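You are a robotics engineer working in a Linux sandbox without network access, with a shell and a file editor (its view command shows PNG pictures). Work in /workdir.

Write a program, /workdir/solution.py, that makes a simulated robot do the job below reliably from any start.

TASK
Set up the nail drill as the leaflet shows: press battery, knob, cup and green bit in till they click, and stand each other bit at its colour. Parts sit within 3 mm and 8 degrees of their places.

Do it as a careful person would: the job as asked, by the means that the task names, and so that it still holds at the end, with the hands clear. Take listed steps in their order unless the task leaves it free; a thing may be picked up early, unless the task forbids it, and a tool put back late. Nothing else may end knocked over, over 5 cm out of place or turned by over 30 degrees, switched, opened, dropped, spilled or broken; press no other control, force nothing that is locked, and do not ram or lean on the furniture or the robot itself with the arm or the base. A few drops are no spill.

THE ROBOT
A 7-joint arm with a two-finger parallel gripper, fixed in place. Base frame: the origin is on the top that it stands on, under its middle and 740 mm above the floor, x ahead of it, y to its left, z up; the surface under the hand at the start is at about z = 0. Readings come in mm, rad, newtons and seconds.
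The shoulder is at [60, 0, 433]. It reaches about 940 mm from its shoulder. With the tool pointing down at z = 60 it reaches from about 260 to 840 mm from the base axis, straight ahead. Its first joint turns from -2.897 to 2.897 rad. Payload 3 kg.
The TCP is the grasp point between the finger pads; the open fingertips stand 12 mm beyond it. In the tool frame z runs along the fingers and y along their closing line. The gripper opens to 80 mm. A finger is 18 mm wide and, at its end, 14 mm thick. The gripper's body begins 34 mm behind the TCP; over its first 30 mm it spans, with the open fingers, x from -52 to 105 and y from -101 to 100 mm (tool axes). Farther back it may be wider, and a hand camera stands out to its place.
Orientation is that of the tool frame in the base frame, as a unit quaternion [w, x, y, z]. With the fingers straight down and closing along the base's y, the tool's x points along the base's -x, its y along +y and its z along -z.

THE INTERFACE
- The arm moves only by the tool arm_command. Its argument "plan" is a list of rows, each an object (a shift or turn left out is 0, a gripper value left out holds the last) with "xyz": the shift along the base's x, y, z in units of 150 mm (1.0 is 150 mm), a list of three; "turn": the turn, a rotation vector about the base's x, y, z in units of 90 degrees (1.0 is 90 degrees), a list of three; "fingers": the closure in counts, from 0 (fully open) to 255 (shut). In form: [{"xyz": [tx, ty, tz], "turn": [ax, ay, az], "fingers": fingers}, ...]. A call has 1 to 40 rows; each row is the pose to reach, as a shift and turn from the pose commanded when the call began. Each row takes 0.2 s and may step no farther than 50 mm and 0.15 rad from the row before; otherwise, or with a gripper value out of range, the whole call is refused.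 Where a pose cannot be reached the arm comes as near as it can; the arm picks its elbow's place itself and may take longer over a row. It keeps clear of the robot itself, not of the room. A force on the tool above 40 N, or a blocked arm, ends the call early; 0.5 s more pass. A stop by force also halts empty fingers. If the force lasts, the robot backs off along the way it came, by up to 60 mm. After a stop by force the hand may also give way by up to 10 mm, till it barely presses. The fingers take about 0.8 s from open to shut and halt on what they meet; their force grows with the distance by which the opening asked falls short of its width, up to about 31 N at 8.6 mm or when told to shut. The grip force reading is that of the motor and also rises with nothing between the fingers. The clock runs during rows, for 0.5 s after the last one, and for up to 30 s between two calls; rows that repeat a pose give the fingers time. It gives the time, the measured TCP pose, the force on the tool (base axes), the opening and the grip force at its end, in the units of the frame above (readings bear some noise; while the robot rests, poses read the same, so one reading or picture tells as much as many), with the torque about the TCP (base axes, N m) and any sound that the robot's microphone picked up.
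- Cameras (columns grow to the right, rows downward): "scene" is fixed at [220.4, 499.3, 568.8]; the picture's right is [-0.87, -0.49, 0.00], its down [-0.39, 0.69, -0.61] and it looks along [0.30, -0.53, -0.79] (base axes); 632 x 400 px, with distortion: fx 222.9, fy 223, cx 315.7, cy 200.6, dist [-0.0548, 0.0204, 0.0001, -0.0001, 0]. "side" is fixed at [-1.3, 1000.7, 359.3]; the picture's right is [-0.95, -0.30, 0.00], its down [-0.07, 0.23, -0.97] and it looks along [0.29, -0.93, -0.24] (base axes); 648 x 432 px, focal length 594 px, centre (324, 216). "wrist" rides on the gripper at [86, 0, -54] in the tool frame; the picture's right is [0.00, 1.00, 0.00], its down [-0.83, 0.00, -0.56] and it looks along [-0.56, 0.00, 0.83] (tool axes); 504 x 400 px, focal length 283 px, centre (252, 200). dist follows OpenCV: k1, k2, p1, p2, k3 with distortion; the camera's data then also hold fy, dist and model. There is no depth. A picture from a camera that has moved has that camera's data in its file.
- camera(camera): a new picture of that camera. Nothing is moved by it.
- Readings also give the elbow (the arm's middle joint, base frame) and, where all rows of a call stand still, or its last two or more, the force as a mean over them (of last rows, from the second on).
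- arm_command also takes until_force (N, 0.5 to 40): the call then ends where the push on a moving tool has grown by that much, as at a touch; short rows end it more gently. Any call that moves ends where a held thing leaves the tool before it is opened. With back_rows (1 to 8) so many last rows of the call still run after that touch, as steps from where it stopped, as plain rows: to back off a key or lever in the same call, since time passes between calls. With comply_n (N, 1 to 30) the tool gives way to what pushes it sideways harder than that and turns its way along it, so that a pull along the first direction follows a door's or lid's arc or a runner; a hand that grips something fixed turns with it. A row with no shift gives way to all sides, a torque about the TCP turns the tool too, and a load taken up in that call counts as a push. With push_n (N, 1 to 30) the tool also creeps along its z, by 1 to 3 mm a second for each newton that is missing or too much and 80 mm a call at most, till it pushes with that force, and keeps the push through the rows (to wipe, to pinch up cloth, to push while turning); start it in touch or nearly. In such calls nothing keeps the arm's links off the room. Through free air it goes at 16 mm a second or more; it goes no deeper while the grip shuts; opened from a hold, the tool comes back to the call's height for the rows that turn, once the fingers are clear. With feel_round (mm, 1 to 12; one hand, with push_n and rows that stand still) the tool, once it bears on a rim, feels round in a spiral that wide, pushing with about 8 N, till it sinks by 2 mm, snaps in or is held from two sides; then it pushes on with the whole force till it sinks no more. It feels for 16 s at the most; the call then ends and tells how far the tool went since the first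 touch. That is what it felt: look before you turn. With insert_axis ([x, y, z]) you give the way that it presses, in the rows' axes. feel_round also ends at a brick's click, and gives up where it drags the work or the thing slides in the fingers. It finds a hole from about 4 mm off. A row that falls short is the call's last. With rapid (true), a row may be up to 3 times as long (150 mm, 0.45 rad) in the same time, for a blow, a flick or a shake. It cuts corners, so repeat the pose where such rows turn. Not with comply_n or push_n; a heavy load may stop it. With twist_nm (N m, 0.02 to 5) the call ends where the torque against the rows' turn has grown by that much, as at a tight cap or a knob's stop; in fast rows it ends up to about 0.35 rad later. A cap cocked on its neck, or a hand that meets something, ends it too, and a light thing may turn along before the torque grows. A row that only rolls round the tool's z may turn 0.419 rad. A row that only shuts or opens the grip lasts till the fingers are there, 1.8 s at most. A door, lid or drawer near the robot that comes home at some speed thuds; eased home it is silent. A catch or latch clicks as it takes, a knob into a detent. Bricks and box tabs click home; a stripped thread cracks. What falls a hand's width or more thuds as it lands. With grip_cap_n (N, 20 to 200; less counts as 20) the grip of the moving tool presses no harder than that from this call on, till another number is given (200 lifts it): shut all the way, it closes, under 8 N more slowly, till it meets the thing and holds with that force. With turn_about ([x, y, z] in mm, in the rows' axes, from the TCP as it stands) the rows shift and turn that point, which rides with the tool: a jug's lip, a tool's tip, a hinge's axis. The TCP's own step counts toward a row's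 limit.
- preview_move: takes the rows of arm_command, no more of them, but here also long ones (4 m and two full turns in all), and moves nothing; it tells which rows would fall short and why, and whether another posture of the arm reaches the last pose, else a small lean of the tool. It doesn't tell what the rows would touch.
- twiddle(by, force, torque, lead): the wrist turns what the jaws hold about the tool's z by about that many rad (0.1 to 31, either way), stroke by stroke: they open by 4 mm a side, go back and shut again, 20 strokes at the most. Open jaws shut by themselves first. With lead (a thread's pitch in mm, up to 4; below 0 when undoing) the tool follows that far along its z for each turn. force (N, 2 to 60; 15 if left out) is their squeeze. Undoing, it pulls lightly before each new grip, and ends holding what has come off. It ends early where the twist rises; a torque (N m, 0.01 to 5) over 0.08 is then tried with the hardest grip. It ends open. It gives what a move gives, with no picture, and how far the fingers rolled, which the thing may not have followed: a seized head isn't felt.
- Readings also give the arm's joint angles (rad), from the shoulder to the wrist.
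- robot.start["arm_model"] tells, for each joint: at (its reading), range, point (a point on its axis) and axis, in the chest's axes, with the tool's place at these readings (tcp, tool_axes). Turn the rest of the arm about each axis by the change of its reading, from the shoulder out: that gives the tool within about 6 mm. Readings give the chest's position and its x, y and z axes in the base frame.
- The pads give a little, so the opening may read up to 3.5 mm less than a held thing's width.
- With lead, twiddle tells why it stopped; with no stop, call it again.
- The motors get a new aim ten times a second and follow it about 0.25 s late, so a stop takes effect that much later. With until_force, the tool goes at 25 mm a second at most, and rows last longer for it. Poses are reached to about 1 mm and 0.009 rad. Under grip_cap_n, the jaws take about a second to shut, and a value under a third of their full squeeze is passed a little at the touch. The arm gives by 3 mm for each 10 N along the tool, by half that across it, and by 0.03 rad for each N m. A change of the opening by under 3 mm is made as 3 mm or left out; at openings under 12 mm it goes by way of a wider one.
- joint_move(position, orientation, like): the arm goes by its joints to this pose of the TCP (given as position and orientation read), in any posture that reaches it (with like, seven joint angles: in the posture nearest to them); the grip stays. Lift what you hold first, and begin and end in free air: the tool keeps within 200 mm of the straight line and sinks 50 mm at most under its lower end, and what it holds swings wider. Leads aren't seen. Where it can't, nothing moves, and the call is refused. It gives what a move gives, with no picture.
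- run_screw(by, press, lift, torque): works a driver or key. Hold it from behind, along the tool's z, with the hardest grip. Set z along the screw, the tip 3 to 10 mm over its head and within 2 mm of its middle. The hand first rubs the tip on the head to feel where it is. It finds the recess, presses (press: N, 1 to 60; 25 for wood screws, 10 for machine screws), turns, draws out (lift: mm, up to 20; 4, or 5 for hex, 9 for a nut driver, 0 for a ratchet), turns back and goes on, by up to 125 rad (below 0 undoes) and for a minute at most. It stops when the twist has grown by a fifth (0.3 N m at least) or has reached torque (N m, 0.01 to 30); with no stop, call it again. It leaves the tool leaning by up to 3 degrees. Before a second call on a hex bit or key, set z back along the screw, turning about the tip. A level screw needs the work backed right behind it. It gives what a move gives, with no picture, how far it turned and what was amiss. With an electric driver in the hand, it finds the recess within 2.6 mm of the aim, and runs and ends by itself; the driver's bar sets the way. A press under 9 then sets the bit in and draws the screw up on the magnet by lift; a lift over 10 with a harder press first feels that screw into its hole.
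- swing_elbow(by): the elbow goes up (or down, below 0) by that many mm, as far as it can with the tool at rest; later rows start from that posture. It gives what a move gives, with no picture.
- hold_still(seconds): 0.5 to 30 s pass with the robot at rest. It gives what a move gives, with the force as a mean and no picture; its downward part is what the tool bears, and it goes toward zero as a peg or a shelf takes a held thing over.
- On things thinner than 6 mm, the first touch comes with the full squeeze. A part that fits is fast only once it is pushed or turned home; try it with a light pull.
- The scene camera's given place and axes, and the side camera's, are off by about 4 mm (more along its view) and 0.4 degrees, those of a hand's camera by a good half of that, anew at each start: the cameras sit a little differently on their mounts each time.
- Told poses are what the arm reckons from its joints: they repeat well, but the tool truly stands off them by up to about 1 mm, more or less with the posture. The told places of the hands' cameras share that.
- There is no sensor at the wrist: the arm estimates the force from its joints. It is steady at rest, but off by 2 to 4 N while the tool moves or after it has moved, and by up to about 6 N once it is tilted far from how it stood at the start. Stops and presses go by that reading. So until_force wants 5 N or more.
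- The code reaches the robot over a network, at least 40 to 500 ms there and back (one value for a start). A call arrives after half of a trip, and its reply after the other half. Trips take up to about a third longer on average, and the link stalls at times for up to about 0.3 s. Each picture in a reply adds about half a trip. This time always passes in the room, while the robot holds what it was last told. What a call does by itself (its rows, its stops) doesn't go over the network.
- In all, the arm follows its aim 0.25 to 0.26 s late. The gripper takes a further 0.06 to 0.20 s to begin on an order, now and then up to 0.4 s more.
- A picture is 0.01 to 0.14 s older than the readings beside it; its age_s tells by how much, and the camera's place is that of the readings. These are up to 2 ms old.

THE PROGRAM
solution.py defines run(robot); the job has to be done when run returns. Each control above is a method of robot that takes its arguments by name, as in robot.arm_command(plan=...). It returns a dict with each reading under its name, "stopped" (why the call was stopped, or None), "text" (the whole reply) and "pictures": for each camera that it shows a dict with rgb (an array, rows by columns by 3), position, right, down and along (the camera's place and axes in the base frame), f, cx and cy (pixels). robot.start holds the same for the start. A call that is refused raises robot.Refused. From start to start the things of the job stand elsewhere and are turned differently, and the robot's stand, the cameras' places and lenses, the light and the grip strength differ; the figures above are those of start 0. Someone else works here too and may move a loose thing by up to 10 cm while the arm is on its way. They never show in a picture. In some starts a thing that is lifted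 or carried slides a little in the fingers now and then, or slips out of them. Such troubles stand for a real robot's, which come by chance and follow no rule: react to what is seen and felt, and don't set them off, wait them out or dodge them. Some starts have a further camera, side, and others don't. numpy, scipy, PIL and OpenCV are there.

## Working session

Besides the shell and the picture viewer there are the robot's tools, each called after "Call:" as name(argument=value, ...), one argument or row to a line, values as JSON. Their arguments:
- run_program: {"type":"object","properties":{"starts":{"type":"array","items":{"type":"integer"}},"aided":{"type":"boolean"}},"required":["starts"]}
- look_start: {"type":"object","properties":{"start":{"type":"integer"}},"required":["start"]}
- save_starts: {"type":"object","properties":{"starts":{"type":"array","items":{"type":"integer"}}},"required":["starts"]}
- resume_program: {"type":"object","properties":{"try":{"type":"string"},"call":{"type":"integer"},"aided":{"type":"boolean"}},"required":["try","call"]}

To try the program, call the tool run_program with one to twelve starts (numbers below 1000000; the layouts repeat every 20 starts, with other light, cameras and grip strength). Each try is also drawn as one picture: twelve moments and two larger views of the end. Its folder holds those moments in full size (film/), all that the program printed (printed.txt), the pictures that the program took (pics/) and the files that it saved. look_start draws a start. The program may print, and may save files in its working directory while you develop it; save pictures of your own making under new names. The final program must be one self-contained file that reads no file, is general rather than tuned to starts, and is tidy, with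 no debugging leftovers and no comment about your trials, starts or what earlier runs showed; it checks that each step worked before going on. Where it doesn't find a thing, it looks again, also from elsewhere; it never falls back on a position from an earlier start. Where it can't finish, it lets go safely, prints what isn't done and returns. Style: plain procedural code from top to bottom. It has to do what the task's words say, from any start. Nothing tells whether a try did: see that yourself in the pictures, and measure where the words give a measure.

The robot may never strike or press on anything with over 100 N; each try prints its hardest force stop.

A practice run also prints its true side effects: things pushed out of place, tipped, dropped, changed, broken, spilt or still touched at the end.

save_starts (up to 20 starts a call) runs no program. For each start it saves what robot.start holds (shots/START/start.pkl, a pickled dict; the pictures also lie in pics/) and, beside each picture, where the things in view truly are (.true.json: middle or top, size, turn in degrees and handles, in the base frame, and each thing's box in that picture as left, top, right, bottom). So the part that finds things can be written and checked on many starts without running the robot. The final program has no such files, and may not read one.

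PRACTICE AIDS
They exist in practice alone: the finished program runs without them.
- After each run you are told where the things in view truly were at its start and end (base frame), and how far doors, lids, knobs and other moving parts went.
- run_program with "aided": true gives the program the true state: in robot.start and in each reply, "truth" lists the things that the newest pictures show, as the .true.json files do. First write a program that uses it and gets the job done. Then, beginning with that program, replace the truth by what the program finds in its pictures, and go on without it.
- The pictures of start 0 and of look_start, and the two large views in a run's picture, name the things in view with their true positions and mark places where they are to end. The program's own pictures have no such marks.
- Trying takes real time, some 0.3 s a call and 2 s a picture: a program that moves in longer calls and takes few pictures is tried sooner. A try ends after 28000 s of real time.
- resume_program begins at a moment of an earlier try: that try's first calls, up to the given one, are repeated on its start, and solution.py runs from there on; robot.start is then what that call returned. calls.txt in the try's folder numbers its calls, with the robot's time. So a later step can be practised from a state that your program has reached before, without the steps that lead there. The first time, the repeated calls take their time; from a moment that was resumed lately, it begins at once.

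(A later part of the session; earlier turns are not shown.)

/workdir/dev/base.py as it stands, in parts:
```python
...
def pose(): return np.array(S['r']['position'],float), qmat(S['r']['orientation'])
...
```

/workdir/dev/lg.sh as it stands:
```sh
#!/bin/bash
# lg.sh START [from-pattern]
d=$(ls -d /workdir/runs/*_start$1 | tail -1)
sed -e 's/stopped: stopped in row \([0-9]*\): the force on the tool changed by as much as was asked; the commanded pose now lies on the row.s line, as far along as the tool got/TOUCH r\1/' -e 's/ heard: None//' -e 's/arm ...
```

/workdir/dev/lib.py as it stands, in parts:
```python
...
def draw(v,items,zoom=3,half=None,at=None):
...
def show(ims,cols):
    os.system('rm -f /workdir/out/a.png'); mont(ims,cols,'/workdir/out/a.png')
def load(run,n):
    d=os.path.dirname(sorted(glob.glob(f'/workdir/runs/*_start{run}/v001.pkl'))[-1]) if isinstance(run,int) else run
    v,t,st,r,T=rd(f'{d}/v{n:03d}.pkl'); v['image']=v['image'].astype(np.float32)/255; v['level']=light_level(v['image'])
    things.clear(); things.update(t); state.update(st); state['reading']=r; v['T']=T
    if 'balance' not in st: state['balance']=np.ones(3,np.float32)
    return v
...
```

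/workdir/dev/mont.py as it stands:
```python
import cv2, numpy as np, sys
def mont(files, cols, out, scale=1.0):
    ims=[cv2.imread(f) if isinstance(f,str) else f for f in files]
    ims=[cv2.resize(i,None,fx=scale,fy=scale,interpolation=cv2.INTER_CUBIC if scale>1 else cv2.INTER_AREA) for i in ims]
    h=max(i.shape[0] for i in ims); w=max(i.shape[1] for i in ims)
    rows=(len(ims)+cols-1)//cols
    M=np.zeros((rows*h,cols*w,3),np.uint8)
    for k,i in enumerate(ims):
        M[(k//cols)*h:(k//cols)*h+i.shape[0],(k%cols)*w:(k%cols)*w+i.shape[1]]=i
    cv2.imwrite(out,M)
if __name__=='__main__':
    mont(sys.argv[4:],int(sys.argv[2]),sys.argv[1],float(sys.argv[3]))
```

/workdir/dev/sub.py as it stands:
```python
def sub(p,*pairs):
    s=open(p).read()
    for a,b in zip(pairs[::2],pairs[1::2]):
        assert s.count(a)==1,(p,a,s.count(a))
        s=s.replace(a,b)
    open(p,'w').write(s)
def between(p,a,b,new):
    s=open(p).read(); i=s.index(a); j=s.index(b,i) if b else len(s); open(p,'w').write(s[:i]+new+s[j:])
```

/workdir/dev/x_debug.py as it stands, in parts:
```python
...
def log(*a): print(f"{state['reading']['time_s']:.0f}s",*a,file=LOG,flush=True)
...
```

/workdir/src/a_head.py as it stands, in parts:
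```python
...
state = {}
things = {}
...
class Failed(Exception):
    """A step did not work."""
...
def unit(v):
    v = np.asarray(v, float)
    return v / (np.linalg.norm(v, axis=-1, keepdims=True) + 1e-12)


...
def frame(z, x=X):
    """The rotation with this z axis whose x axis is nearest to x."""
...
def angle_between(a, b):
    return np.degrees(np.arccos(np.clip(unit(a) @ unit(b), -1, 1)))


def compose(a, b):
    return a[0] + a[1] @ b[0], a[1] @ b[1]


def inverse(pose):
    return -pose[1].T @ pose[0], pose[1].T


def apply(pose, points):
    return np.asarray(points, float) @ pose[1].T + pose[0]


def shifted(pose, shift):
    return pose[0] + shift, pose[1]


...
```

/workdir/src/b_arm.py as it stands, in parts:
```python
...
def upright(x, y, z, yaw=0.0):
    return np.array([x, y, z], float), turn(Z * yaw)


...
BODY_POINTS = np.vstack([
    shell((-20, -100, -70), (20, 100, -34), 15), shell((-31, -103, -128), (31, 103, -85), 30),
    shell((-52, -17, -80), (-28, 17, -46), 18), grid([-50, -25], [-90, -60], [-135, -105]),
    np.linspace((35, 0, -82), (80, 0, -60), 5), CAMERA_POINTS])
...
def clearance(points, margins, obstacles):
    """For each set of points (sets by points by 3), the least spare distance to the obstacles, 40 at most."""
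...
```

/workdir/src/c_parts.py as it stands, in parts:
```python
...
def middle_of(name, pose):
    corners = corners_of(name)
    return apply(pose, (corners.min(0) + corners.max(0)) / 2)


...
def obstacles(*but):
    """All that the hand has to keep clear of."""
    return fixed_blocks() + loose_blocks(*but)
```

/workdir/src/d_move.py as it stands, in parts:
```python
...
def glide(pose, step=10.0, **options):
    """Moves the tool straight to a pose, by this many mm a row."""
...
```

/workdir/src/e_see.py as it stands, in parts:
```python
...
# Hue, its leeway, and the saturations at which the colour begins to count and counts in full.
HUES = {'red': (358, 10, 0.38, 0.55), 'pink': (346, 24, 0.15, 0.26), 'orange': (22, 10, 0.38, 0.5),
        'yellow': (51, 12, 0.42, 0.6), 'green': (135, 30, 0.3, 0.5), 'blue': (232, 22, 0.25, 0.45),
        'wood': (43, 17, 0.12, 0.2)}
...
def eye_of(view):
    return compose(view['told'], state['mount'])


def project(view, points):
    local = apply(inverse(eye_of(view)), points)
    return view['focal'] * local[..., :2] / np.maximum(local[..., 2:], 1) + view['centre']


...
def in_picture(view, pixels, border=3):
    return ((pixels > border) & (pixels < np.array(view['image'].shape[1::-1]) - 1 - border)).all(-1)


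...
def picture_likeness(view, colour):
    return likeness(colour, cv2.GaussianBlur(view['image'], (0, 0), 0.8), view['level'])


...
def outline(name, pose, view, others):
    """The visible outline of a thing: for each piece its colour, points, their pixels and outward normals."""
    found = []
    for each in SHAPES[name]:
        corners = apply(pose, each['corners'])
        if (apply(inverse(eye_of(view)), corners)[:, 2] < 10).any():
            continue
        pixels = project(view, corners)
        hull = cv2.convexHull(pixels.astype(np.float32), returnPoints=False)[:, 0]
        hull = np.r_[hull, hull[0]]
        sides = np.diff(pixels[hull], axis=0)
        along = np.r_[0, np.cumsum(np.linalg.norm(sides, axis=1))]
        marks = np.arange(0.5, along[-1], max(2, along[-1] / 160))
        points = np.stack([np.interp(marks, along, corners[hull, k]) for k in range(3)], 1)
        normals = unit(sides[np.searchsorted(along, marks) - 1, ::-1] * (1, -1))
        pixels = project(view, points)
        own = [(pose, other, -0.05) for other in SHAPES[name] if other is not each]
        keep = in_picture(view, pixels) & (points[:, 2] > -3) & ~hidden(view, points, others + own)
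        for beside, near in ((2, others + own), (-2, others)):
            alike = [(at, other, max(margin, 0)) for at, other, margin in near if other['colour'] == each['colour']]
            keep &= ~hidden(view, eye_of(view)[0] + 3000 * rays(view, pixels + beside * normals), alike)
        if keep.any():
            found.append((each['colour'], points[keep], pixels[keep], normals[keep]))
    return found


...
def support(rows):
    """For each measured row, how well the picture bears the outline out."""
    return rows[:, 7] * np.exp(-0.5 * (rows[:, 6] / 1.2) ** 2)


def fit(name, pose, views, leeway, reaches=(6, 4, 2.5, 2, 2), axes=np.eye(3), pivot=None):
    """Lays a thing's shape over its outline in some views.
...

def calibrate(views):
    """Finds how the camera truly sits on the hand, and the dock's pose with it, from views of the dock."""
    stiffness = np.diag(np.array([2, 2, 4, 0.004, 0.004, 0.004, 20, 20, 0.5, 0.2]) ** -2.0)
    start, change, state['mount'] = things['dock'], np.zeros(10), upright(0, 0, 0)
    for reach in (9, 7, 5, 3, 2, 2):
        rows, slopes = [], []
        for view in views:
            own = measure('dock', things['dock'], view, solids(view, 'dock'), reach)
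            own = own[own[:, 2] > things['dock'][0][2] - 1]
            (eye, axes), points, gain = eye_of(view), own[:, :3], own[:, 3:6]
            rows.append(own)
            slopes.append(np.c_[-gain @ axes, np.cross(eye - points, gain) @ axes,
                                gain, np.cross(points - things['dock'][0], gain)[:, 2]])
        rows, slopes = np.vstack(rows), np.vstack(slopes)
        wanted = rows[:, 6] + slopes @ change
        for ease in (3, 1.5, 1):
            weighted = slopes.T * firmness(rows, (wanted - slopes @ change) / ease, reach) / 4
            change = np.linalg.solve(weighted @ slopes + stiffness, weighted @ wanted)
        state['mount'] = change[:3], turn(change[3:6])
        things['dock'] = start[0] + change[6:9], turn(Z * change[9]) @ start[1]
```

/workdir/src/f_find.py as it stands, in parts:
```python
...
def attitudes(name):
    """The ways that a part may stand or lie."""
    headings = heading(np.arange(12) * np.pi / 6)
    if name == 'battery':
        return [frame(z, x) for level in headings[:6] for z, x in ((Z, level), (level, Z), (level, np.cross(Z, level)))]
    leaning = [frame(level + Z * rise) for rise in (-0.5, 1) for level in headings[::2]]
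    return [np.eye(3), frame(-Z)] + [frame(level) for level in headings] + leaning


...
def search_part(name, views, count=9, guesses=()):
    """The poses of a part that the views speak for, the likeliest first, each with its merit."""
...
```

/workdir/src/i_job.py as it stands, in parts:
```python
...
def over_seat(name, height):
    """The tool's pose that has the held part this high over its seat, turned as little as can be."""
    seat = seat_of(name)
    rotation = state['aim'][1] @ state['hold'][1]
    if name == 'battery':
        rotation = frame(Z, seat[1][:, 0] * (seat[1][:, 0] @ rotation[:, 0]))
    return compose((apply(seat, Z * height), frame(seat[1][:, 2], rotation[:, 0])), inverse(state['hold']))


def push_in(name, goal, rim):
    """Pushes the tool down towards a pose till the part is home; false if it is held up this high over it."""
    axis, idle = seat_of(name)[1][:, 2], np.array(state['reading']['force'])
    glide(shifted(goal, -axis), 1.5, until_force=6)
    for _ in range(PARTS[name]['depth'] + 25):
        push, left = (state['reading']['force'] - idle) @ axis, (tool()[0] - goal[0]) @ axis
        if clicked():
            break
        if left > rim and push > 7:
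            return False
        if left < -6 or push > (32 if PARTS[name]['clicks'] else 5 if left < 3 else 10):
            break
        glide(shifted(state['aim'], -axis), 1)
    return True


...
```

```bash
cd /workdir; cat > dev/t41.py <<'E'
exec(open('/workdir/dev/lib.py').read())
import re
src=open('/workdir/src/e_see.py').read()
for d in sorted(glob.glob('/workdir/runs/022_*')+glob.glob('/workdir/runs/029_*')+glob.glob('/workdir/runs/032_*')):
    L=open(d+'/log.txt').read()
    a=int(re.search(r'survey +v(\d+)',L).group(1)); b=int(re.search(r'measure_dock +v(\d+)',L).group(1))
    vs=[load(d,n) for n in range(a+1,b+1)]
    d0=things['dock']; T=vs[-1]['T']['dock']
    out=f"{d[-12:]} n{len(vs)} z0 {d0[0][2]:.1f}"
    for z in (d0[0][2],40):
        things['dock']=(np.r_[d0[0][:2],z],d0[1]); calibrate(vs)
        rows=fit('dock',things['dock'],vs,(0.7,0.7,0.4,.01,.01,.5))
        out+=f" | err {things['dock'][0]-Z*14-T['centre']} m {state['mount'][0]} z' {rows[0][0][2]:.1f} sup {support(rows[1]).mean():.2f}"
    print(out,flush=True)
E
python dev/t41.py
```

```text
022_start260 n6 z0 38.3 | err [ 0.77 -0.24 -0.82] m [ 0.74 -1.79 -0.21] z' 39.2 sup 0.90 | err [ 0.78 -0.22 -0.72] m [ 0.82 -1.72 -0.3 ] z' 39.3 sup 0.90
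022_start262 n6 z0 40.6 | err [-0.16 -0.32 -0.15] m [-1.74  0.2   1.77] z' 39.9 sup 0.93 | err [-0.17 -0.32 -0.17] m [-1.74  0.16  1.79] z' 39.9 sup 0.93
022_start263 n6 z0 40.6 | err [0.3  0.44 0.15] m [ 1.75  1.08 -4.65] z' 40.2 sup 0.93 | err [0.3  0.42 0.11] m [ 1.72  1.02 -4.61] z' 40.2 sup 0.93
022_start264 n6 z0 36.6 | err [ 0.62 -0.29 -0.77] m [ 0.38 -0.61 -1.47] z' 39.3 sup 0.92 | err [ 0.65 -0.2  -0.56] m [ 0.31 -0.43 -1.67] z' 39.5 sup 0.92
022_start267 n6 z0 43.9 | err [-0.84 -0.25 -0.33] m [ 0.14  1.98 -0.44] z' 39.6 sup 0.93 | err [-0.87 -0.33 -0.55] m [-0.11  1.85 -0.28] z' 39.5 sup 0.93
022_start269 n6 z0 38.7 | err [-0.94 -0.39 -0.15] m [ 0.85  0.57 -0.96] z' 40.0 sup 0.91 | err [-0.94 -0.41 -0.11] m [ 0.88  0.6  -0.99] z' 40.0 sup 0.91
022_start271 n6 z0 40.4 | err [ 0.42 -0.39 -0.62] m [-1.24  1.26  0.11] z' 39.4 sup 0.88 | err [ 0.42 -0.38 -0.64] m [-1.24  1.26  0.12] z' 39.4 sup 0.88
022_start272 n6 z0 38.3 | err [ 0.51 -0.41 -0.77] m [ 1.82 -0.12 -3.59] z' 39.3 sup 0.91 | err [ 0.5  -0.42 -0.69] m [ 1.85 -0.03 -3.64] z' 39.3 sup 0.91
022_start273 n6 z0 38.6 | err [-0.64 -0.11 -0.67] m [-1.85  1.13 -1.21] z' 39.4 sup 0.90 | err [-0.61 -0.11 -0.61] m [-1.89  1.2  -1.27] z' 39.4 sup 0.90
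022_start275 n6 z0 40.4 | err [ 0.73  0.49 -0.73] m [ 0.69 -1.09  2.2 ] z' 39.2 sup 0.84 | err [ 0.73  0.49 -0.75] m [ 0.67 -1.09  2.21] z' 39.2 sup 0.84
022_start276 n6 z0 37.7 | err [-0.9   0.26 -0.32] m [-0.12  1.23 -2.65] z' 39.8 sup 0.89 | err [-0.85  0.29 -0.17] m [-0.17  1.33 -2.79] z' 39.9 sup 0.89
022_start278 n6 z0 42.2 | err [ 0.06 -0.01 -0.05] m [1.54 0.39 2.82] z' 40.0 sup 0.92 | err [ 0.08 -0.06 -0.21] m [1.54 0.29 2.93] z' 39.8 sup 0.92
029_start280 n6 z0 39.8 | err [ 0.24  0.13 -0.33] m [-0.95 -0.02 -2.97] z' 39.8 sup 0.89 | err [ 0.24  0.14 -0.3 ] m [-0.97 -0.01 -2.99] z' 39.8 sup 0.89
029_start281 n6 z0 36.2 | err [-0.7  -0.45 -0.7 ] m [-1.18  1.25 -6.07] z' 39.4 sup 0.88 | err [-0.68 -0.49 -0.52] m [-1.42  1.37 -6.23] z' 39.5 sup 0.88
029_start284 n6 z0 38.7 | err [ 0.41 -0.34 -1.51] m [ 2.58 -0.08 -3.96] z' 38.5 sup 0.93 | err [ 0.41 -0.32 -1.44] m [ 2.61 -0.04 -4.01] z' 38.6 sup 0.93
029_start285 n6 z0 36.1 | err [-0.23  0.28 -0.3 ] m [ 2.13 -1.7  -4.56] z' 39.9 sup 0.93 | err [-0.2   0.27 -0.12] m [ 1.93 -1.68 -4.73] z' 40.0 sup 0.93
029_start288 n6 z0 42.5 | err [ 0.29  0.05 -0.52] m [ 3.35 -0.07  2.84] z' 39.5 sup 0.91 | err [ 0.24  0.04 -0.68] m [ 3.54 -0.09  2.98] z' 39.4 sup 0.91
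029_start294 n6 z0 38.2 | err [ 0.01  0.13 -0.61] m [ 0.65  1.02 -1.06] z' 39.5 sup 0.90 | err [ 0.02  0.15 -0.54] m [ 0.65  1.08 -1.12] z' 39.5 sup 0.90
029_start296 n6 z0 43.8 | err [-0.38  0.88  0.85] m [0.15 2.59 1.01] z' 40.8 sup 0.90 | err [-0.47  0.47 -0.01] m [-0.03  2.46  1.77] z' 40.0 sup 0.91
029_start315 n6 z0 41.7 | err [ 1.08 -0.57 -0.79] m [0.53 0.49 1.92] z' 39.2 sup 0.81 | err [ 1.01 -0.64 -0.95] m [0.42 0.31 2.04] z' 39.1 sup 0.81
032_start302 n6 z0 41.9 | err [ 0.38 -1.26 -0.03] m [-0.16  0.26  3.57] z' 40.0 sup 0.92 | err [ 0.36 -1.27 -0.11] m [-0.19  0.17  3.62] z' 40.0 sup 0.92
032_start304 n6 z0 39.2 | err [-0.01 -0.63 -0.98] m [-1.08  0.25 -3.63] z' 39.1 sup 0.92 | err [-0.01 -0.61 -0.93] m [-1.04  0.28 -3.68] z' 39.1 sup 0.92
032_start306 n6 z0 36.4 | err [-0.63 -0.16 -3.13] m [-0.81 -0.94  0.18] z' 36.9 sup 0.86 | err [-0.56 -0.16 -2.8 ] m [-0.92 -0.86 -0.09] z' 37.1 sup 0.85
032_start310 n6 z0 37.3 | err [ 0.24 -0.33 -0.42] m [ 1.18 -1.46 -4.7 ] z' 39.7 sup 0.91 | err [ 0.24 -0.34 -0.3 ] m [ 1.19 -1.3  -4.82] z' 39.7 sup 0.91
```

```bash
cd /workdir; cat > dev/t42.py <<'E'
exec(open('/workdir/dev/lib.py').read())
import re,inspect as I
src=open('/workdir/src/e_see.py').read()
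body=src[src.index('def calibrate'):]
tot={}
for d in sorted(glob.glob('/workdir/runs/022_*')+glob.glob('/workdir/runs/029_*')+glob.glob('/workdir/runs/032_*')):
    L=open(d+'/log.txt').read()
    a=int(re.search(r'survey +v(\d+)',L).group(1)); b=int(re.search(r'measure_dock +v(\d+)',L).group(1))
    tests=[]
    for n,k in re.findall(r'refine (battery|knob|handpiece|red|yellow|green|blue|dock) v(\d+)',L)[1:40:2]:
        v=load(d,int(k)); tests.append((n,v,dict(things),v['T']))
    vs=[load(d,n) for n in range(a+1,b+1)]
    d0=things['dock']; T=vs[-1]['T']['dock']; keep=dict(things)
    out=f"{d[-12:]}"
    for zs in (0.5,0.1,0.03):
        exec(body.replace('20, 20, 0.5, 0.2',f'20, 20, {zs}, 0.2'))
        things.clear(); things.update(keep)
        things['dock']=(np.r_[d0[0][:2],40],d0[1]); calibrate(vs)
        e0=things['dock'][0]-Z*14-T['centre']; E=[];S=[]
        for n,v,t,TT in tests:
            if n not in t or n not in TT: continue
            things.clear(); things.update(t)
            p,rows=fit(n,t[n],[v],(2,2,2,1,1,1) if n!='dock' else (2,2,2,.01,.01,.5))
            c=middle_of(n,p) if n!='dock' else p[0]-Z*14
            E.append(c-TT[n]['centre'])
        E=np.array(E); r=np.sqrt(np.mean(np.clip(E,-4,4)**2,0)); tot.setdefault(zs,[]).append(r)
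        out+=f" | z {e0[2]:.1f} m {state['mount'][0]} rms {r}"
    print(out,flush=True)
for k,v in tot.items(): print(k,np.mean(v,0))
E
python dev/t42.py
```

```text
022_start260 | z -0.7 m [ 0.82 -1.72 -0.3 ] rms [0.85 0.72 0.82] | z -0.2 m [ 1.19 -1.44 -0.72] rms [0.79 0.68 0.48] | z -0.0 m [ 1.35 -1.41 -0.91] rms [0.78 0.67 0.37]
022_start262 | z -0.2 m [-1.74  0.16  1.79] rms [0.31 0.47 0.55] | z -0.1 m [-1.73  0.3   1.72] rms [0.3  0.47 0.48] | z -0.0 m [-1.73  0.4   1.66] rms [0.3  0.48 0.43]
022_start263 | z 0.1 m [ 1.72  1.02 -4.61] rms [0.64 1.01 0.49] | z 0.0 m [ 1.68  0.93 -4.54] rms [0.64 1.02 0.51] | z 0.0 m [ 1.66  0.88 -4.51] rms [0.64 1.02 0.53]
022_start264 | z -0.6 m [ 0.31 -0.43 -1.67] rms [0.66 0.82 1.5 ] | z -0.2 m [ 0.2  -0.12 -1.97] rms [0.65 0.8  1.25] | z -0.0 m [ 0.18  0.09 -2.14] rms [0.65 0.83 1.13]
022_start267 | z -0.6 m [-0.11  1.85 -0.28] rms [0.57 0.59 0.9 ] | z -0.2 m [ 0.28  2.04 -0.52] rms [0.46 0.54 0.69] | z -0.0 m [ 0.57  2.17 -0.67] rms [0.49 0.54 0.59]
022_start269 | z -0.1 m [ 0.88  0.6  -0.99] rms [0.78 0.77 0.63] | z -0.1 m [ 0.91  0.63 -1.03] rms [0.78 0.77 0.61] | z -0.0 m [ 0.95  0.66 -1.06] rms [0.77 0.77 0.59]
022_start271 | z -0.6 m [-1.24  1.26  0.12] rms [0.5  0.66 1.12] | z -0.3 m [-1.31  1.36 -0.07] rms [0.5  0.72 1.01] | z -0.0 m [-1.34  1.44 -0.23] rms [0.5  0.75 0.91]
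022_start272 | z -0.7 m [ 1.85 -0.03 -3.64] rms [0.54 0.5  1.08] | z -0.3 m [ 1.99  0.34 -3.91] rms [0.56 0.48 0.84] | z -0.0 m [ 2.1   0.59 -4.1 ] rms [0.58 0.46 0.69]
022_start273 | z -0.6 m [-1.89  1.2  -1.27] rms [1.13 0.78 1.34] | z -0.3 m [-2.1   1.49 -1.52] rms [1.08 0.78 1.09] | z -0.0 m [-2.26  1.65 -1.71] rms [1.05 0.83 0.95]
022_start275 | z -0.7 m [ 0.67 -1.09  2.21] rms [0.63 0.74 1.24] | z -0.4 m [ 1.05 -1.04  1.96] rms [0.58 0.65 1.06] | z -0.0 m [ 1.4  -0.99  1.68] rms [0.58 0.62 0.86]
022_start276 | z -0.2 m [-0.17  1.33 -2.79] rms [0.61 0.71 0.75] | z -0.1 m [-0.2   1.4  -2.89] rms [0.62 0.71 0.71] | z -0.0 m [-0.23  1.44 -2.94] rms [0.62 0.72 0.68]
022_start278 | z -0.2 m [1.54 0.29 2.93] rms [0.36 0.35 0.8 ] | z -0.1 m [1.54 0.37 2.83] rms [0.37 0.37 0.75] | z -0.0 m [1.53 0.41 2.79] rms [0.39 0.38 0.77]
029_start280 | z -0.3 m [-0.97 -0.01 -2.99] rms [0.62 0.75 0.74] | z -0.1 m [-1.21  0.15 -3.18] rms [0.61 0.8  0.69] | z -0.0 m [-1.29  0.19 -3.24] rms [0.6  0.8  0.63]
029_start281 | z -0.5 m [-1.42  1.37 -6.23] rms [0.61 0.59 1.4 ] | z -0.2 m [-1.8   1.51 -6.52] rms [0.67 0.61 1.26] | z -0.0 m [-2.06  1.57 -6.74] rms [0.71 0.6  1.16]
029_start284 | z -1.4 m [ 2.61 -0.04 -4.01] rms [0.52 0.48 1.67] | z -0.4 m [ 2.89  0.67 -4.96] rms [0.53 0.4  0.95] | z -0.0 m [ 2.92  1.01 -5.33] rms [0.56 0.44 0.73]
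029_start285 | z -0.1 m [ 1.93 -1.68 -4.73] rms [0.37 0.61 0.66] | z -0.1 m [ 1.86 -1.68 -4.79] rms [0.37 0.62 0.65] | z -0.0 m [ 1.81 -1.68 -4.83] rms [0.38 0.62 0.64]
029_start288 | z -0.7 m [ 3.54 -0.09  2.98] rms [0.46 0.46 1.06] | z -0.2 m [ 3.03 -0.02  2.62] rms [0.5  0.43 0.8 ] | z -0.0 m [2.77 0.01 2.44] rms [0.55 0.45 0.68]
029_start294 | z -0.5 m [ 0.65  1.08 -1.12] rms [0.55 0.51 1.29] | z -0.3 m [ 0.64  1.3  -1.33] rms [0.56 0.5  1.09] | z -0.0 m [ 0.64  1.46 -1.51] rms [0.58 0.51 0.98]
029_start296 | z -0.0 m [-0.03  2.46  1.77] rms [0.28 0.61 0.35] | z 0.0 m [-0.02  2.46  1.76] rms [0.28 0.61 0.36] | z 0.0 m [-0.02  2.46  1.76] rms [0.28 0.61 0.36]
029_start315 | z -1.0 m [0.42 0.31 2.04] rms [0.59 0.87 0.82] | z -0.2 m [0.88 1.04 1.42] rms [0.67 0.87 0.55] | z -0.0 m [0.97 1.21 1.23] rms [0.69 0.86 0.62]
032_start302 | z -0.1 m [-0.19  0.17  3.62] rms [0.48 0.87 0.87] | z -0.1 m [-0.17  0.24  3.58] rms [0.48 0.87 0.84] | z -0.0 m [-0.16  0.28  3.55] rms [0.48 0.87 0.82]
032_start304 | z -0.9 m [-1.04  0.28 -3.68] rms [0.73 0.84 1.04] | z -0.3 m [-0.62  0.67 -4.24] rms [0.78 0.7  0.74] | z -0.0 m [-0.51  0.85 -4.49] rms [0.81 0.66 0.63]
032_start306 | z -2.8 m [-0.92 -0.86 -0.09] rms [1.26 0.9  2.69] | z -0.3 m [-0.03  0.47 -1.94] rms [1.42 1.23 1.08] | z -0.0 m [ 0.89  0.75 -2.13] rms [1.91 1.65 1.31]
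032_start310 | z -0.3 m [ 1.19 -1.3  -4.82] rms [0.7  0.51 1.01] | z -0.1 m [ 1.23 -1.09 -4.98] rms [0.7  0.5  0.95] | z -0.0 m [ 1.28 -0.94 -5.09] rms [0.71 0.5  0.81]
0.5 [0.61 0.67 1.03]
0.1 [0.62 0.67 0.81]
0.03 [0.65 0.69 0.75]
```

```bash
cd /workdir; cat > dev/t40.py <<'E'
exec(open('/workdir/dev/lib.py').read())
s=306
vs=[load(s,n) for n in range(7,13)]
d0=things['dock']
things['dock']=(np.r_[d0[0][:2],40],d0[1])
calibrate(vs); print(things['dock'][0],state['mount'][0],np.degrees(Rotation.from_matrix(state['mount'][1]).as_rotvec()))
for v in vs:
    p,rows=fit('dock',things['dock'],[v],(3,3,3,2,2,2)); print(v['T']['dock']['centre'],p[0]-things['dock'][0],angle_between(p[1][:,2],Z),support(rows).mean(), v['told'][1][:,1], v['focal'])
show([draw(v,[('dock',things['dock'])],zoom=2,half=170,at=things['dock'][0]) for v in vs],3)
E
python dev/t40.py
```

```text
[311.44 122.84  37.2 ] [-0.92 -0.86 -0.09] [-0.13  0.29 -0.08]
[312.0, 123.0, 26.0] [ 0.57  0.14 -0.18] 0.47237635615120055 0.9617646390816348 [0.86 0.49 0.11] 282.9
[312.0, 123.0, 26.0] [-0.25  0.28 -0.13] 0.2982066015697856 0.8964384985078592 [0.78 0.57 0.24] 282.9
[312.0, 123.0, 26.0] [ 0.03 -0.26 -0.01] 0.1405796142042296 0.9439482493744912 [-0.71 -0.23  0.66] 282.9
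[312.0, 123.0, 26.0] [0.11 0.55 0.22] 0.10852572944828105 0.8802968473526629 [-0.44 -0.61  0.66] 282.9
[312.0, 123.0, 26.0] [-0.99 -0.29  0.4 ] 0.11153283809101865 0.9559889767254937 [ 0.71 -0.35  0.62] 282.9
[312.0, 123.0, 26.0] [-0.05  0.22 -0.32] 0.3464693888300053 0.917956879497003 [ 0.96 -0.2   0.22] 282.9
```

View /workdir/out/a.png

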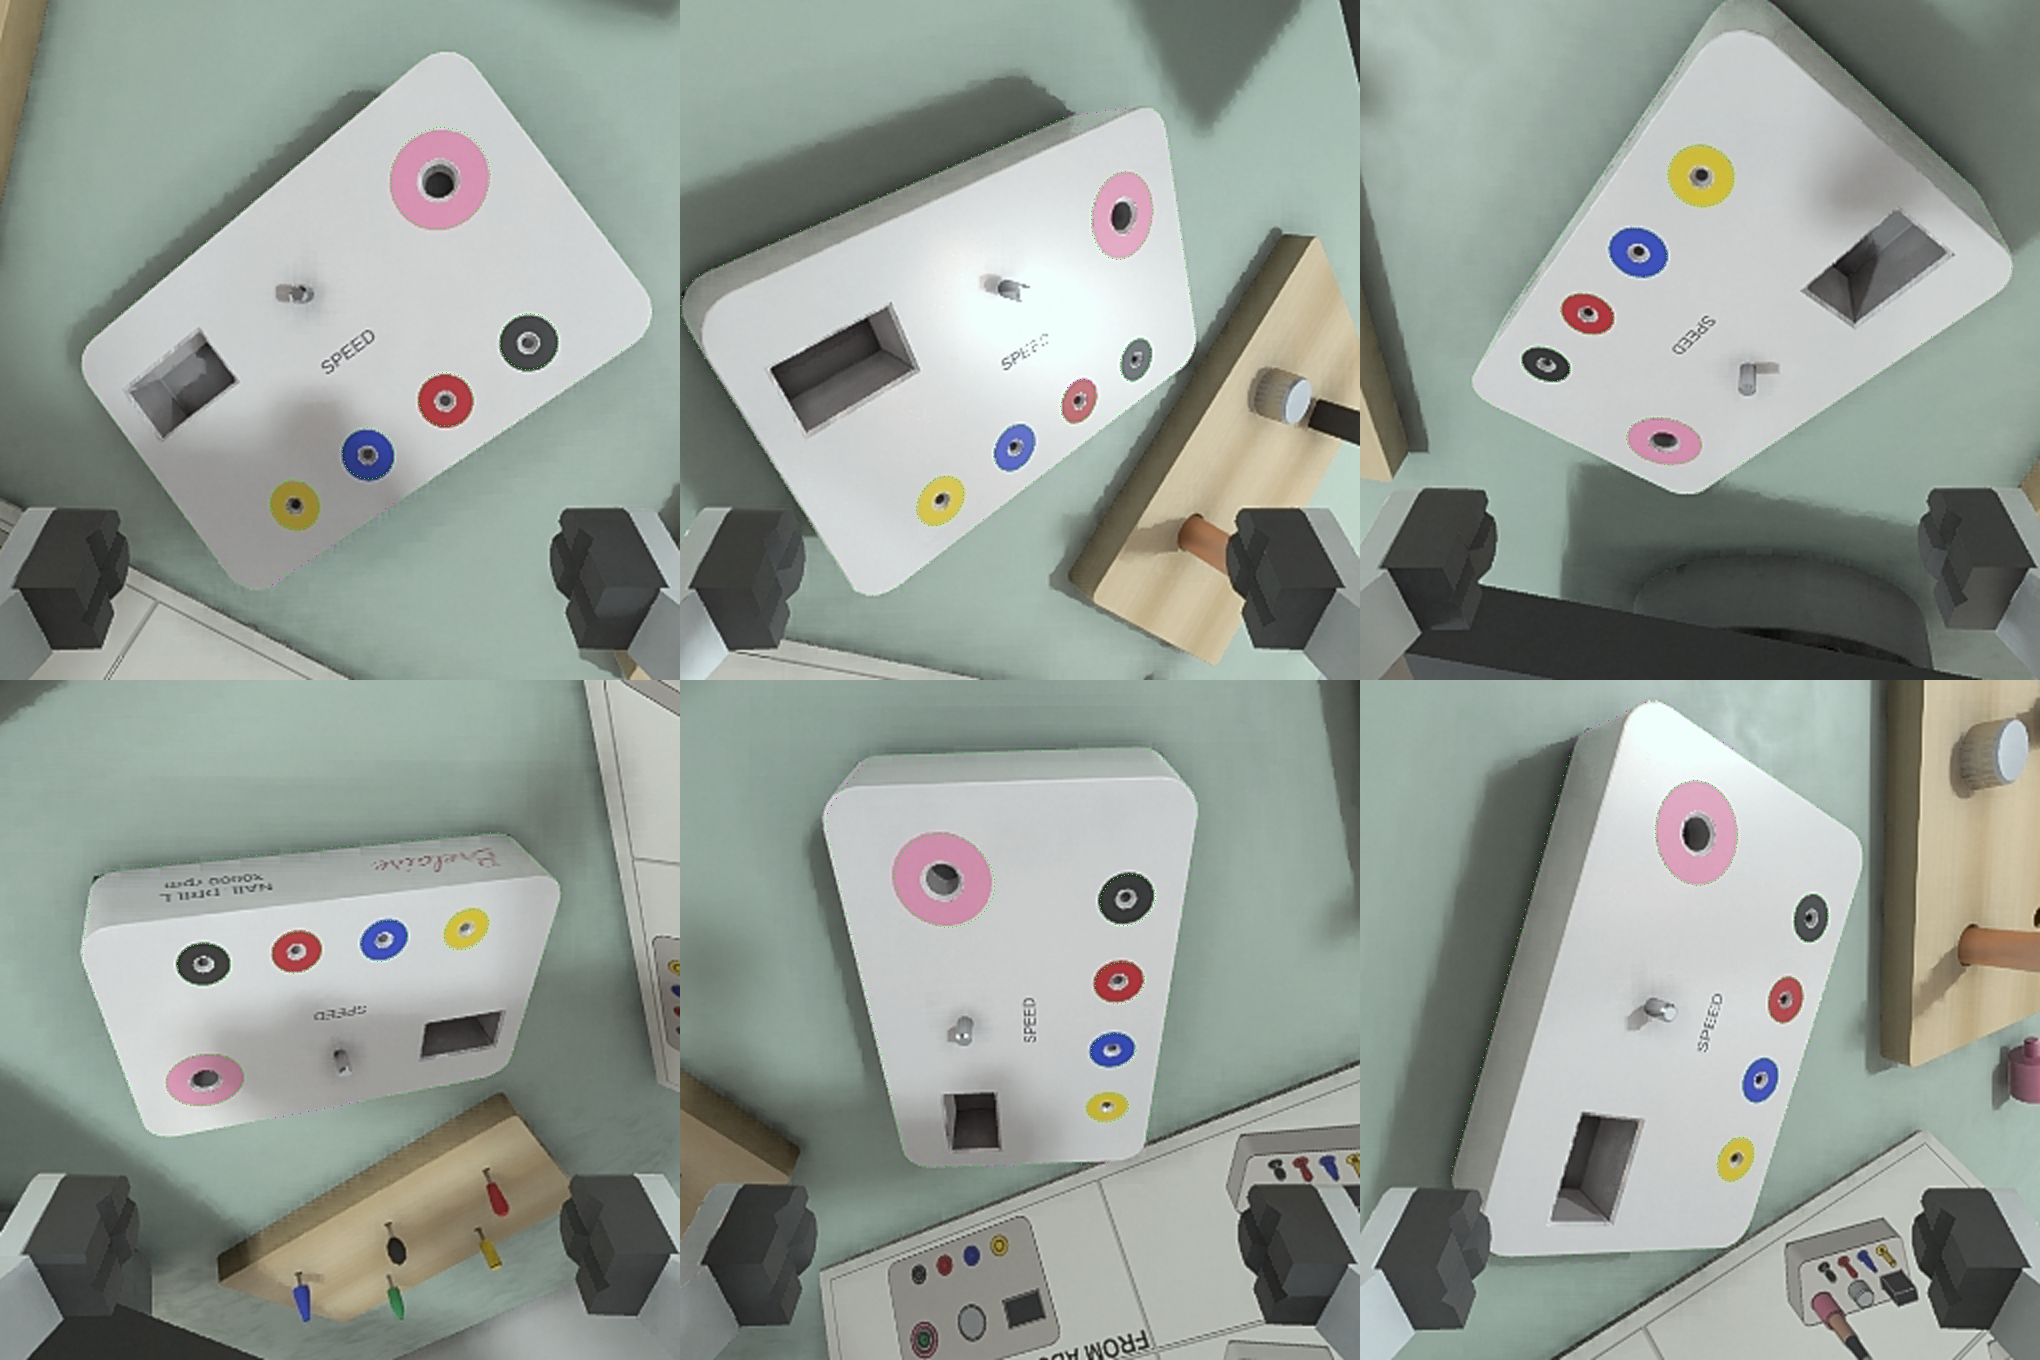

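```bash
cd /workdir; grep -h "push_in \(cup\|knob\|battery\).*snap" runs/029_*/log.txt runs/032_*/log.txt | awk '{print $3,$8,$9,$10,$11,$12}' | sort | awk '{printf "%s | ", $0; if (NR%4==0) print ""}'; echo; dev/lg.sh 306 | grep "push_in"; cat > dev/t43.py <<'E'
exec(open('/workdir/dev/lib.py').read())
ims=[]
for n in (84,85,86):
    v=load(306,n); print(n,v['T']['dock']['centre'],v['T']['dock']['yaw'])
    p,rows=fit('dock',things['dock'],[v],(3,3,1.5,2,2,2),(10,6,3,2)); print(len(rows),support(rows).mean(),p[0]-things['dock'][0])
    ims.append(draw(v,[('dock',things['dock'])],zoom=1))
show(ims,3)
E
python dev/t43.py
```

```text
battery left [ 0.4 -0.1 0.2] | battery left [ 0.4 -0.4 0.6] | battery left [ 0.7 -0.2 -0.2] | battery left [ 0.8 -0.5 0.6] | 
battery left [-0. -0. 0.7] F | battery left [-0.1 -0.4 0.4] F | battery left [-0.1 0.2 -0.7] F | battery left [-0.4 0.4 0.2] F | 
battery left [-0.6 0.6 0.8] F | battery left [0.2 0.3 0. ] | battery left [0.3 0.3 0. ] | battery left [0.5 0.2 0.2] F | 
cup left [ 0.2 -0.8 -0.4] | cup left [ 0.3 -0.3 0.6] | cup left [ 0.5 -0.1 0.2] | cup left [ 0.7 -1. 1. | 
cup left [ 0.8 -0.1 -1.9] | cup left [ 1.1 -0.2 0.1] | cup left [-0.1 -0.3 0.9] F | cup left [-0.1 0.3 0.1] F | 
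cup left [-0.4 0.2 0.9] F | cup left [-0.4 0.3 0.2] F | cup left [-0.5 0.7 1. ] | cup left [0.5 0.5 1.7] F | 
knob left [ 0. -0.1 -0.3] | knob left [ 0. -0.1 -0.5] | knob left [ 0. -0.5 -0.1] | knob left [ 0. -0.5 -0.5] | 
knob left [ 0.1 -0.3 0.2] | knob left [-0.1 0.1 -1.5] F | knob left [-0.2 -0. -0.2] F | knob left [-0.3 -0.1 -0.3] F | 
knob left [-0.3 0.3 -0.5] F | knob left [-0.4 0.1 -0.6] F | knob left [-0.5 -0.2 -0.6] F | knob left [-0.7 0.9 0.4] F | 

315s push_in battery v48 c187 True left [0.4 -0.4 0.6] F [1.6, 0.1, 5.3] snap
455s push_in knob v67 c281 True left [-0.7 0.9 0.4] F [-2.2, 2.6, 17.1] snap
708s push_in cup v103 c439 True left [-0.1 -0.3 0.9] F [3.5, 2.4, 7.6] snap
84 [312.0, 123.0, 26.0] 156.0
97 0.8265225924015426 [-0.04 -0.14  0.36]
85 [312.0, 123.0, 26.0] 156.0
82 0.33360545343348696 [0.53 0.13 0.05]
86 [312.0, 123.0, 26.0] 156.0
82 0.008764179853944828 [ 0.12 -0.01  0.17]
```

View /workdir/out/a.png

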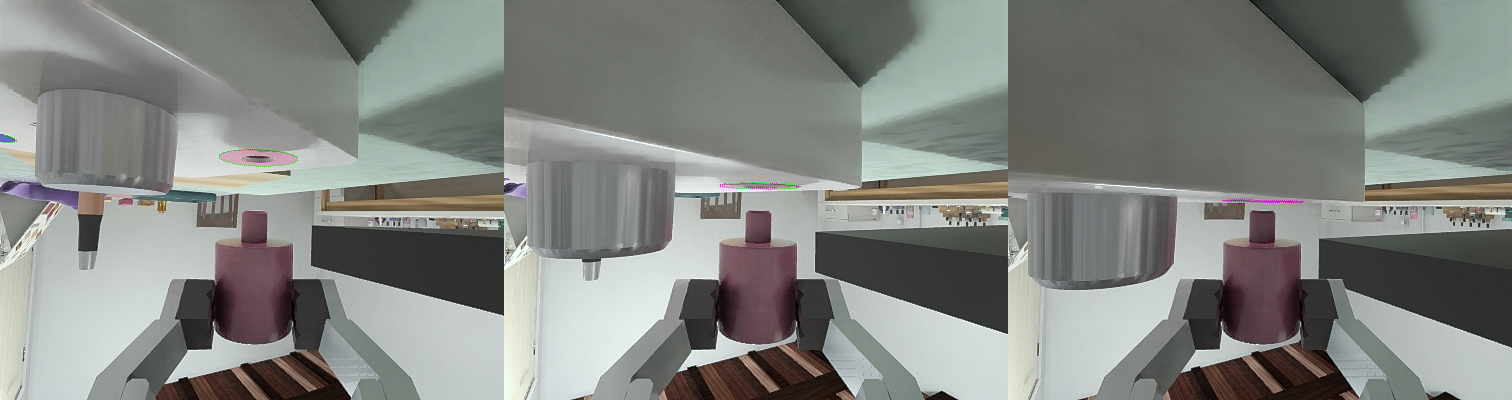

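```bash
cd /workdir; cat > dev/e1.py <<'E'
import sys; sys.path.insert(0,'/workdir/dev')
from sub import *
sub('/workdir/src/e_see.py',
"'orange': (22, 10, 0.38, 0.5)","'orange': (22, 10, 0.26, 0.36)",
"""        if (apply(inverse(eye_of(view)), corners)[:, 2] < 10).any():
            continue
""","""        edge_on = np.ptp(each['corners'][:, 2]) < 1 and abs(unit(corners[0] - eye_of(view)[0]) @ pose[1][:, 2]) < 0.12
        if edge_on or (apply(inverse(eye_of(view)), corners)[:, 2] < 10).any():
            continue
""")
sub('/workdir/src/i_job.py',
"""    return compose((apply(seat, Z * height), frame(seat[1][:, 2], rotation[:, 0])), inverse(state['hold']))
""","""    home = compose((seat[0], frame(seat[1][:, 2], rotation[:, 0])), inverse(state['hold']))
    if clearance(apply(home, BODY_POINTS)[None], 0, obstacles())[0] < 0:
        raise Failed(f'the hand has no room to put the {name} in')
    return shifted(home, seat[1][:, 2] * height)
""",
"""        glide(shifted(state['aim'], -axis), 1)
    return True""","""        if not glide(shifted(state['aim'], -axis), 1):
            break
    return True""")
E
python dev/e1.py; cat > dev/t44.py <<'E'
exec(open('/workdir/dev/lib.py').read())
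for a in (108,118,134,140,146,152,158):
    vs=[load(306,n) for n in range(a,a+6)]
    things.pop('handpiece',None)
    T=vs[-1]['T']['handpiece']
    for h in ((22,10,0.38,0.5),(22,10,0.26,0.36)):
        HUES['orange']=h; t=time.time()
        f=search_part('handpiece',vs)
        print(a,h[2],T['centre'],[(round(m),middle_of('handpiece',p).round()) for m,p in f[:3]],round(time.time()-t))
v=load(306,86); p,rows=fit('dock',things['dock'],[v],(3,3,1.5,2,2,2),(10,6,3,2)); print(len(rows))
E
python dev/t44.py
```

```text
108 0.38 [351.0, 351.0, 30.0] [] 6
108 0.26 [351.0, 351.0, 30.0] [(19, array([365., 362.,  27.]))] 10
118 0.38 [351.0, 351.0, 30.0] [] 5
118 0.26 [351.0, 351.0, 30.0] [(20, array([365., 362.,  25.])), (8, array([341., 324.,  58.]))] 8
134 0.38 [292.0, 208.0, 10.0] [] 2
134 0.26 [292.0, 208.0, 10.0] [(13, array([287., 210.,  18.]))] 10
140 0.38 [292.0, 208.0, 10.0] [] 2
140 0.26 [292.0, 208.0, 10.0] [(21, array([288., 209.,  19.])), (6, array([311., 201.,  15.]))] 9
146 0.38 [292.0, 208.0, 10.0] [] 2
146 0.26 [292.0, 208.0, 10.0] [] 9
152 0.38 [292.0, 208.0, 10.0] [] 2
152 0.26 [292.0, 208.0, 10.0] [(9, array([319., 195.,  17.]))] 9
158 0.38 [292.0, 208.0, 10.0] [] 2
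158 0.26 [292.0, 208.0, 10.0] [(8, array([284., 212.,  36.])), (6, array([309., 206.,   6.]))] 9
0
```

```bash
cd /workdir; cat > dev/t45.py <<'E'
exec(open('/workdir/dev/lib.py').read())
ims=[]
for a in (108,140):
    vs=[load(306,n) for n in range(a,a+6)]
    things.pop('handpiece',None)
    T=vs[-1]['T']['handpiece']; print(T)
    f=search_part('handpiece',vs); p=f[0][1]; print(p[0],p[1][:,2])
    c=np.array(T['centre'])
    for v in [v for v in vs if in_picture(v,project(v,c))][:3]:
        ims.append(draw(v,[('handpiece',p)],zoom=4,half=55,at=c))
        w=dict(v,image=np.repeat(picture_likeness(v,'orange')[...,None],3,2))
        ims.append(draw(w,[],zoom=4,half=55,at=c))
show(ims,4)
E
python dev/t45.py
```

```text
{'name': 'drill handpiece', 'centre': [351.0, 351.0, 30.0], 'size': [20.0, 20.0, 110.0], 'yaw': 127.0, 'tilt': 90, 'foot_top_z': [16.0, 44.0]}
[321.87 328.88  23.76] [0.79 0.61 0.06]
{'name': 'drill handpiece', 'centre': [292.0, 208.0, 10.0], 'size': [20.0, 20.0, 110.0], 'yaw': -103.0, 'tilt': 90, 'foot_top_z': [-3.0, 23.0]}
[341.03 195.3   16.99] [-0.97  0.25  0.04]
```

View /workdir/out/a.png

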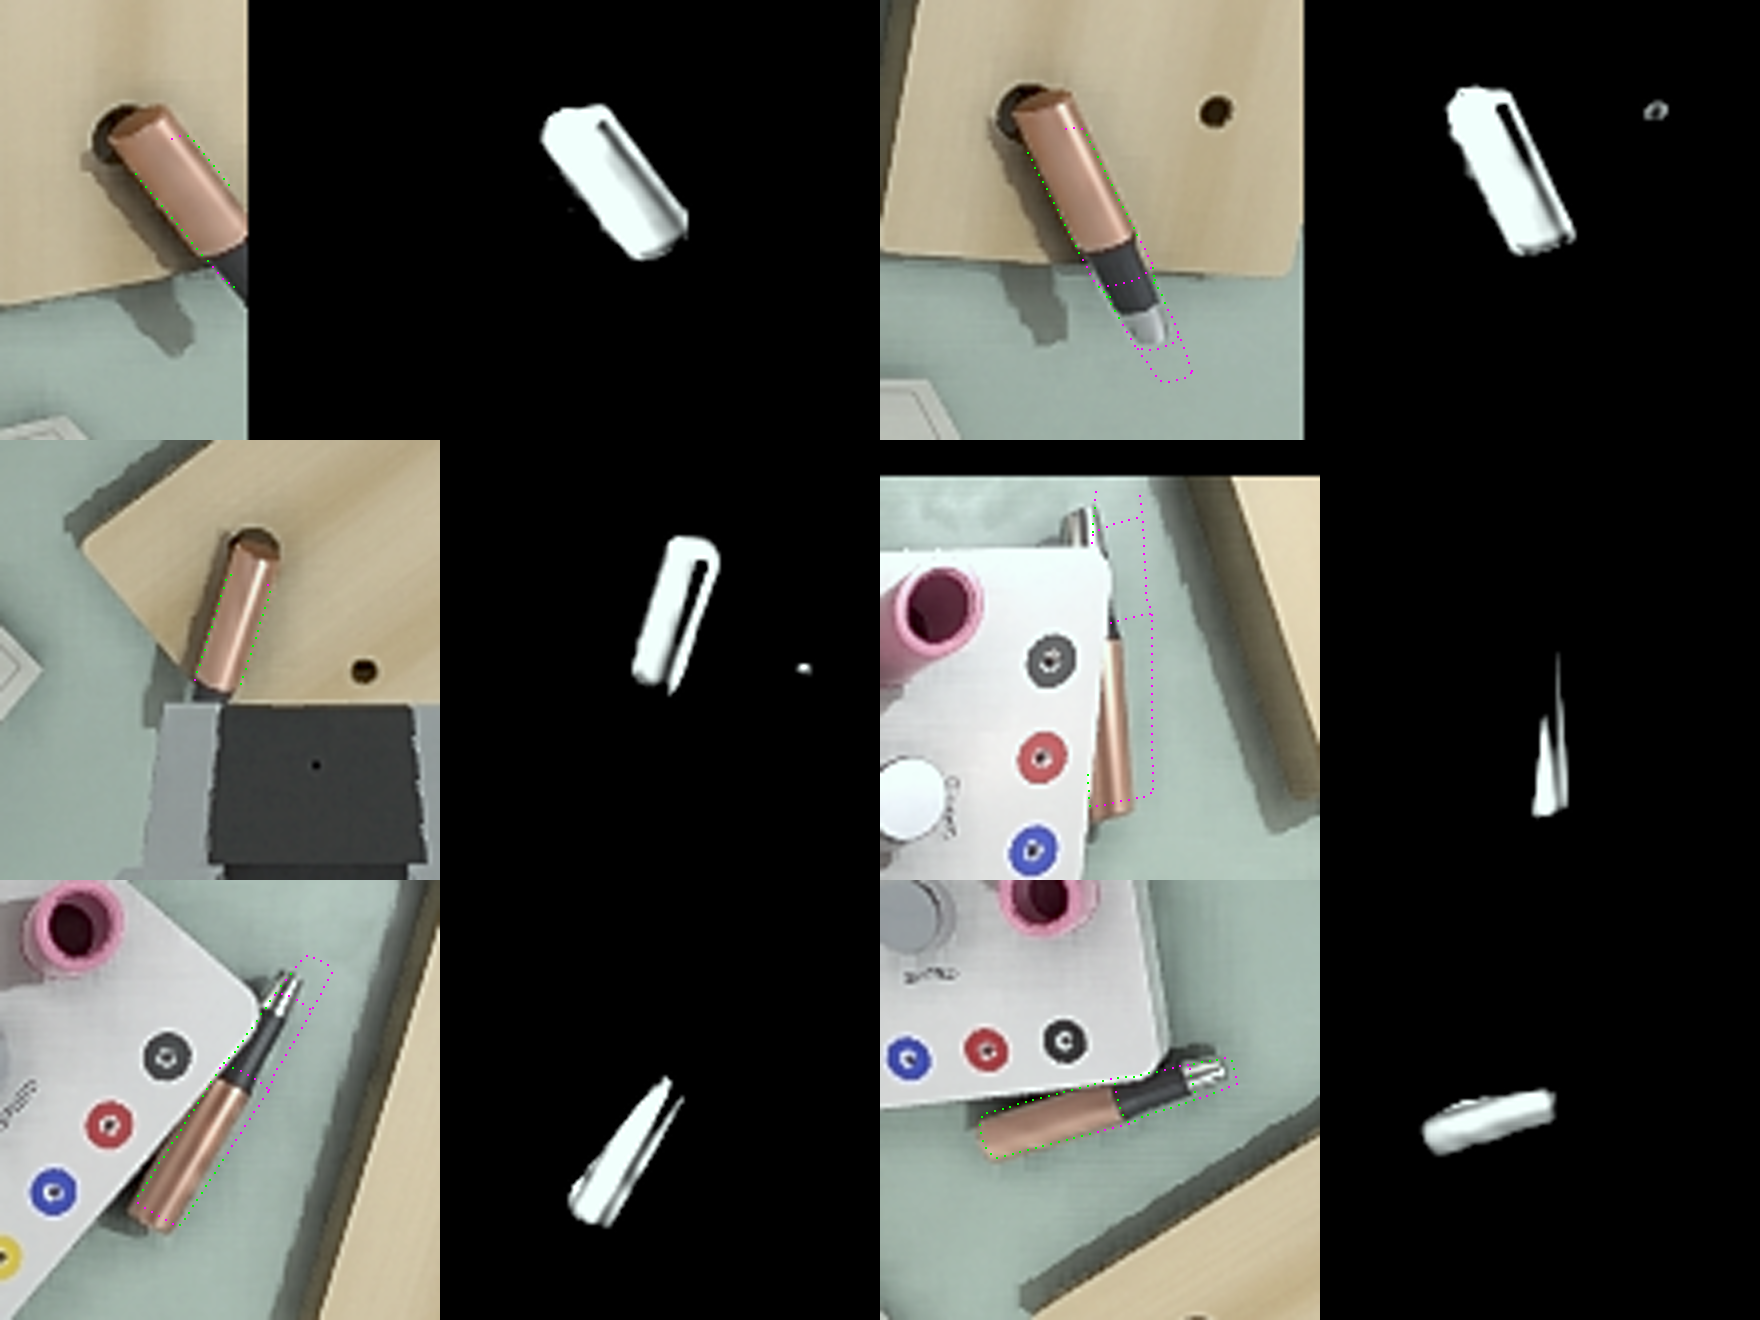

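```bash
cd /workdir; cat > dev/e2.py <<'E'
import sys; sys.path.insert(0,'/workdir/dev')
from sub import *
sub('/workdir/src/f_find.py',
"""        if name == 'battery':
            upended""","""        for slide in (-0.5, 0.5):
            pose = compose(best[0], upright(0, 0, slide * main['radius']))
            best = max(best, fit(name, pose, near, (5, 5, 5, 15, 15, 15), (coarse, 6, 4, 2, 2)), key=worth)
        if name == 'battery':
            upended""")
E
python dev/e2.py; cat > dev/t44.py <<'E'
exec(open('/workdir/dev/lib.py').read())
for a,n in ((108,6),(114,2),(116,2),(118,6),(124,2),(126,2),(128,2),(134,6),(140,6),(146,6),(152,6),(158,6),(164,2),(166,2)):
    vs=[load(306,n) for n in range(a,a+n)]
    things.pop('handpiece',None)
    T=vs[-1]['T']['handpiece']; t=time.time()
    f=search_part('handpiece',vs,9 if n>2 else 2)
    print(a,T['centre'],[(round(m),middle_of('handpiece',p).round()) for m,p in f[:3]],round(time.time()-t))
E
python dev/t44.py
```

```text
108 [351.0, 351.0, 30.0] [(76, array([353., 353.,  25.])), (8, array([355., 343.,  22.]))] 3
114 [351.0, 351.0, 30.0] [(33, array([314., 321.,  27.]))] 1
116 [351.0, 351.0, 30.0] [(36, array([313., 321.,  26.]))] 1
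118 [351.0, 351.0, 30.0] [(61, array([354., 354.,  23.])), (11, array([350., 329.,  60.]))] 3
124 [351.0, 351.0, 30.0] [(99, array([351., 351.,  27.])), (18, array([324., 346.,  67.]))] 2
126 [351.0, 351.0, 30.0] [(113, array([352., 351.,  29.]))] 1
128 [351.0, 351.0, 30.0] [(138, array([351., 351.,  28.]))] 3
134 [292.0, 208.0, 10.0] [(48, array([293., 210.,   2.]))] 2
140 [292.0, 208.0, 10.0] [(24, array([295., 206.,  23.])), (21, array([288., 209.,  19.])), (14, array([295., 206.,  23.]))] 12
146 [292.0, 208.0, 10.0] [(7, array([310., 206.,   3.]))] 12
152 [292.0, 208.0, 10.0] [(74, array([293., 208.,   7.])), (13, array([336., 187.,  21.])), (10, array([308., 197.,  32.]))] 12
158 [292.0, 208.0, 10.0] [(69, array([293., 209.,   3.]))] 2
164 [292.0, 208.0, 10.0] [(87, array([292., 207.,   8.]))] 1
166 [292.0, 208.0, 10.0] [] 3
```

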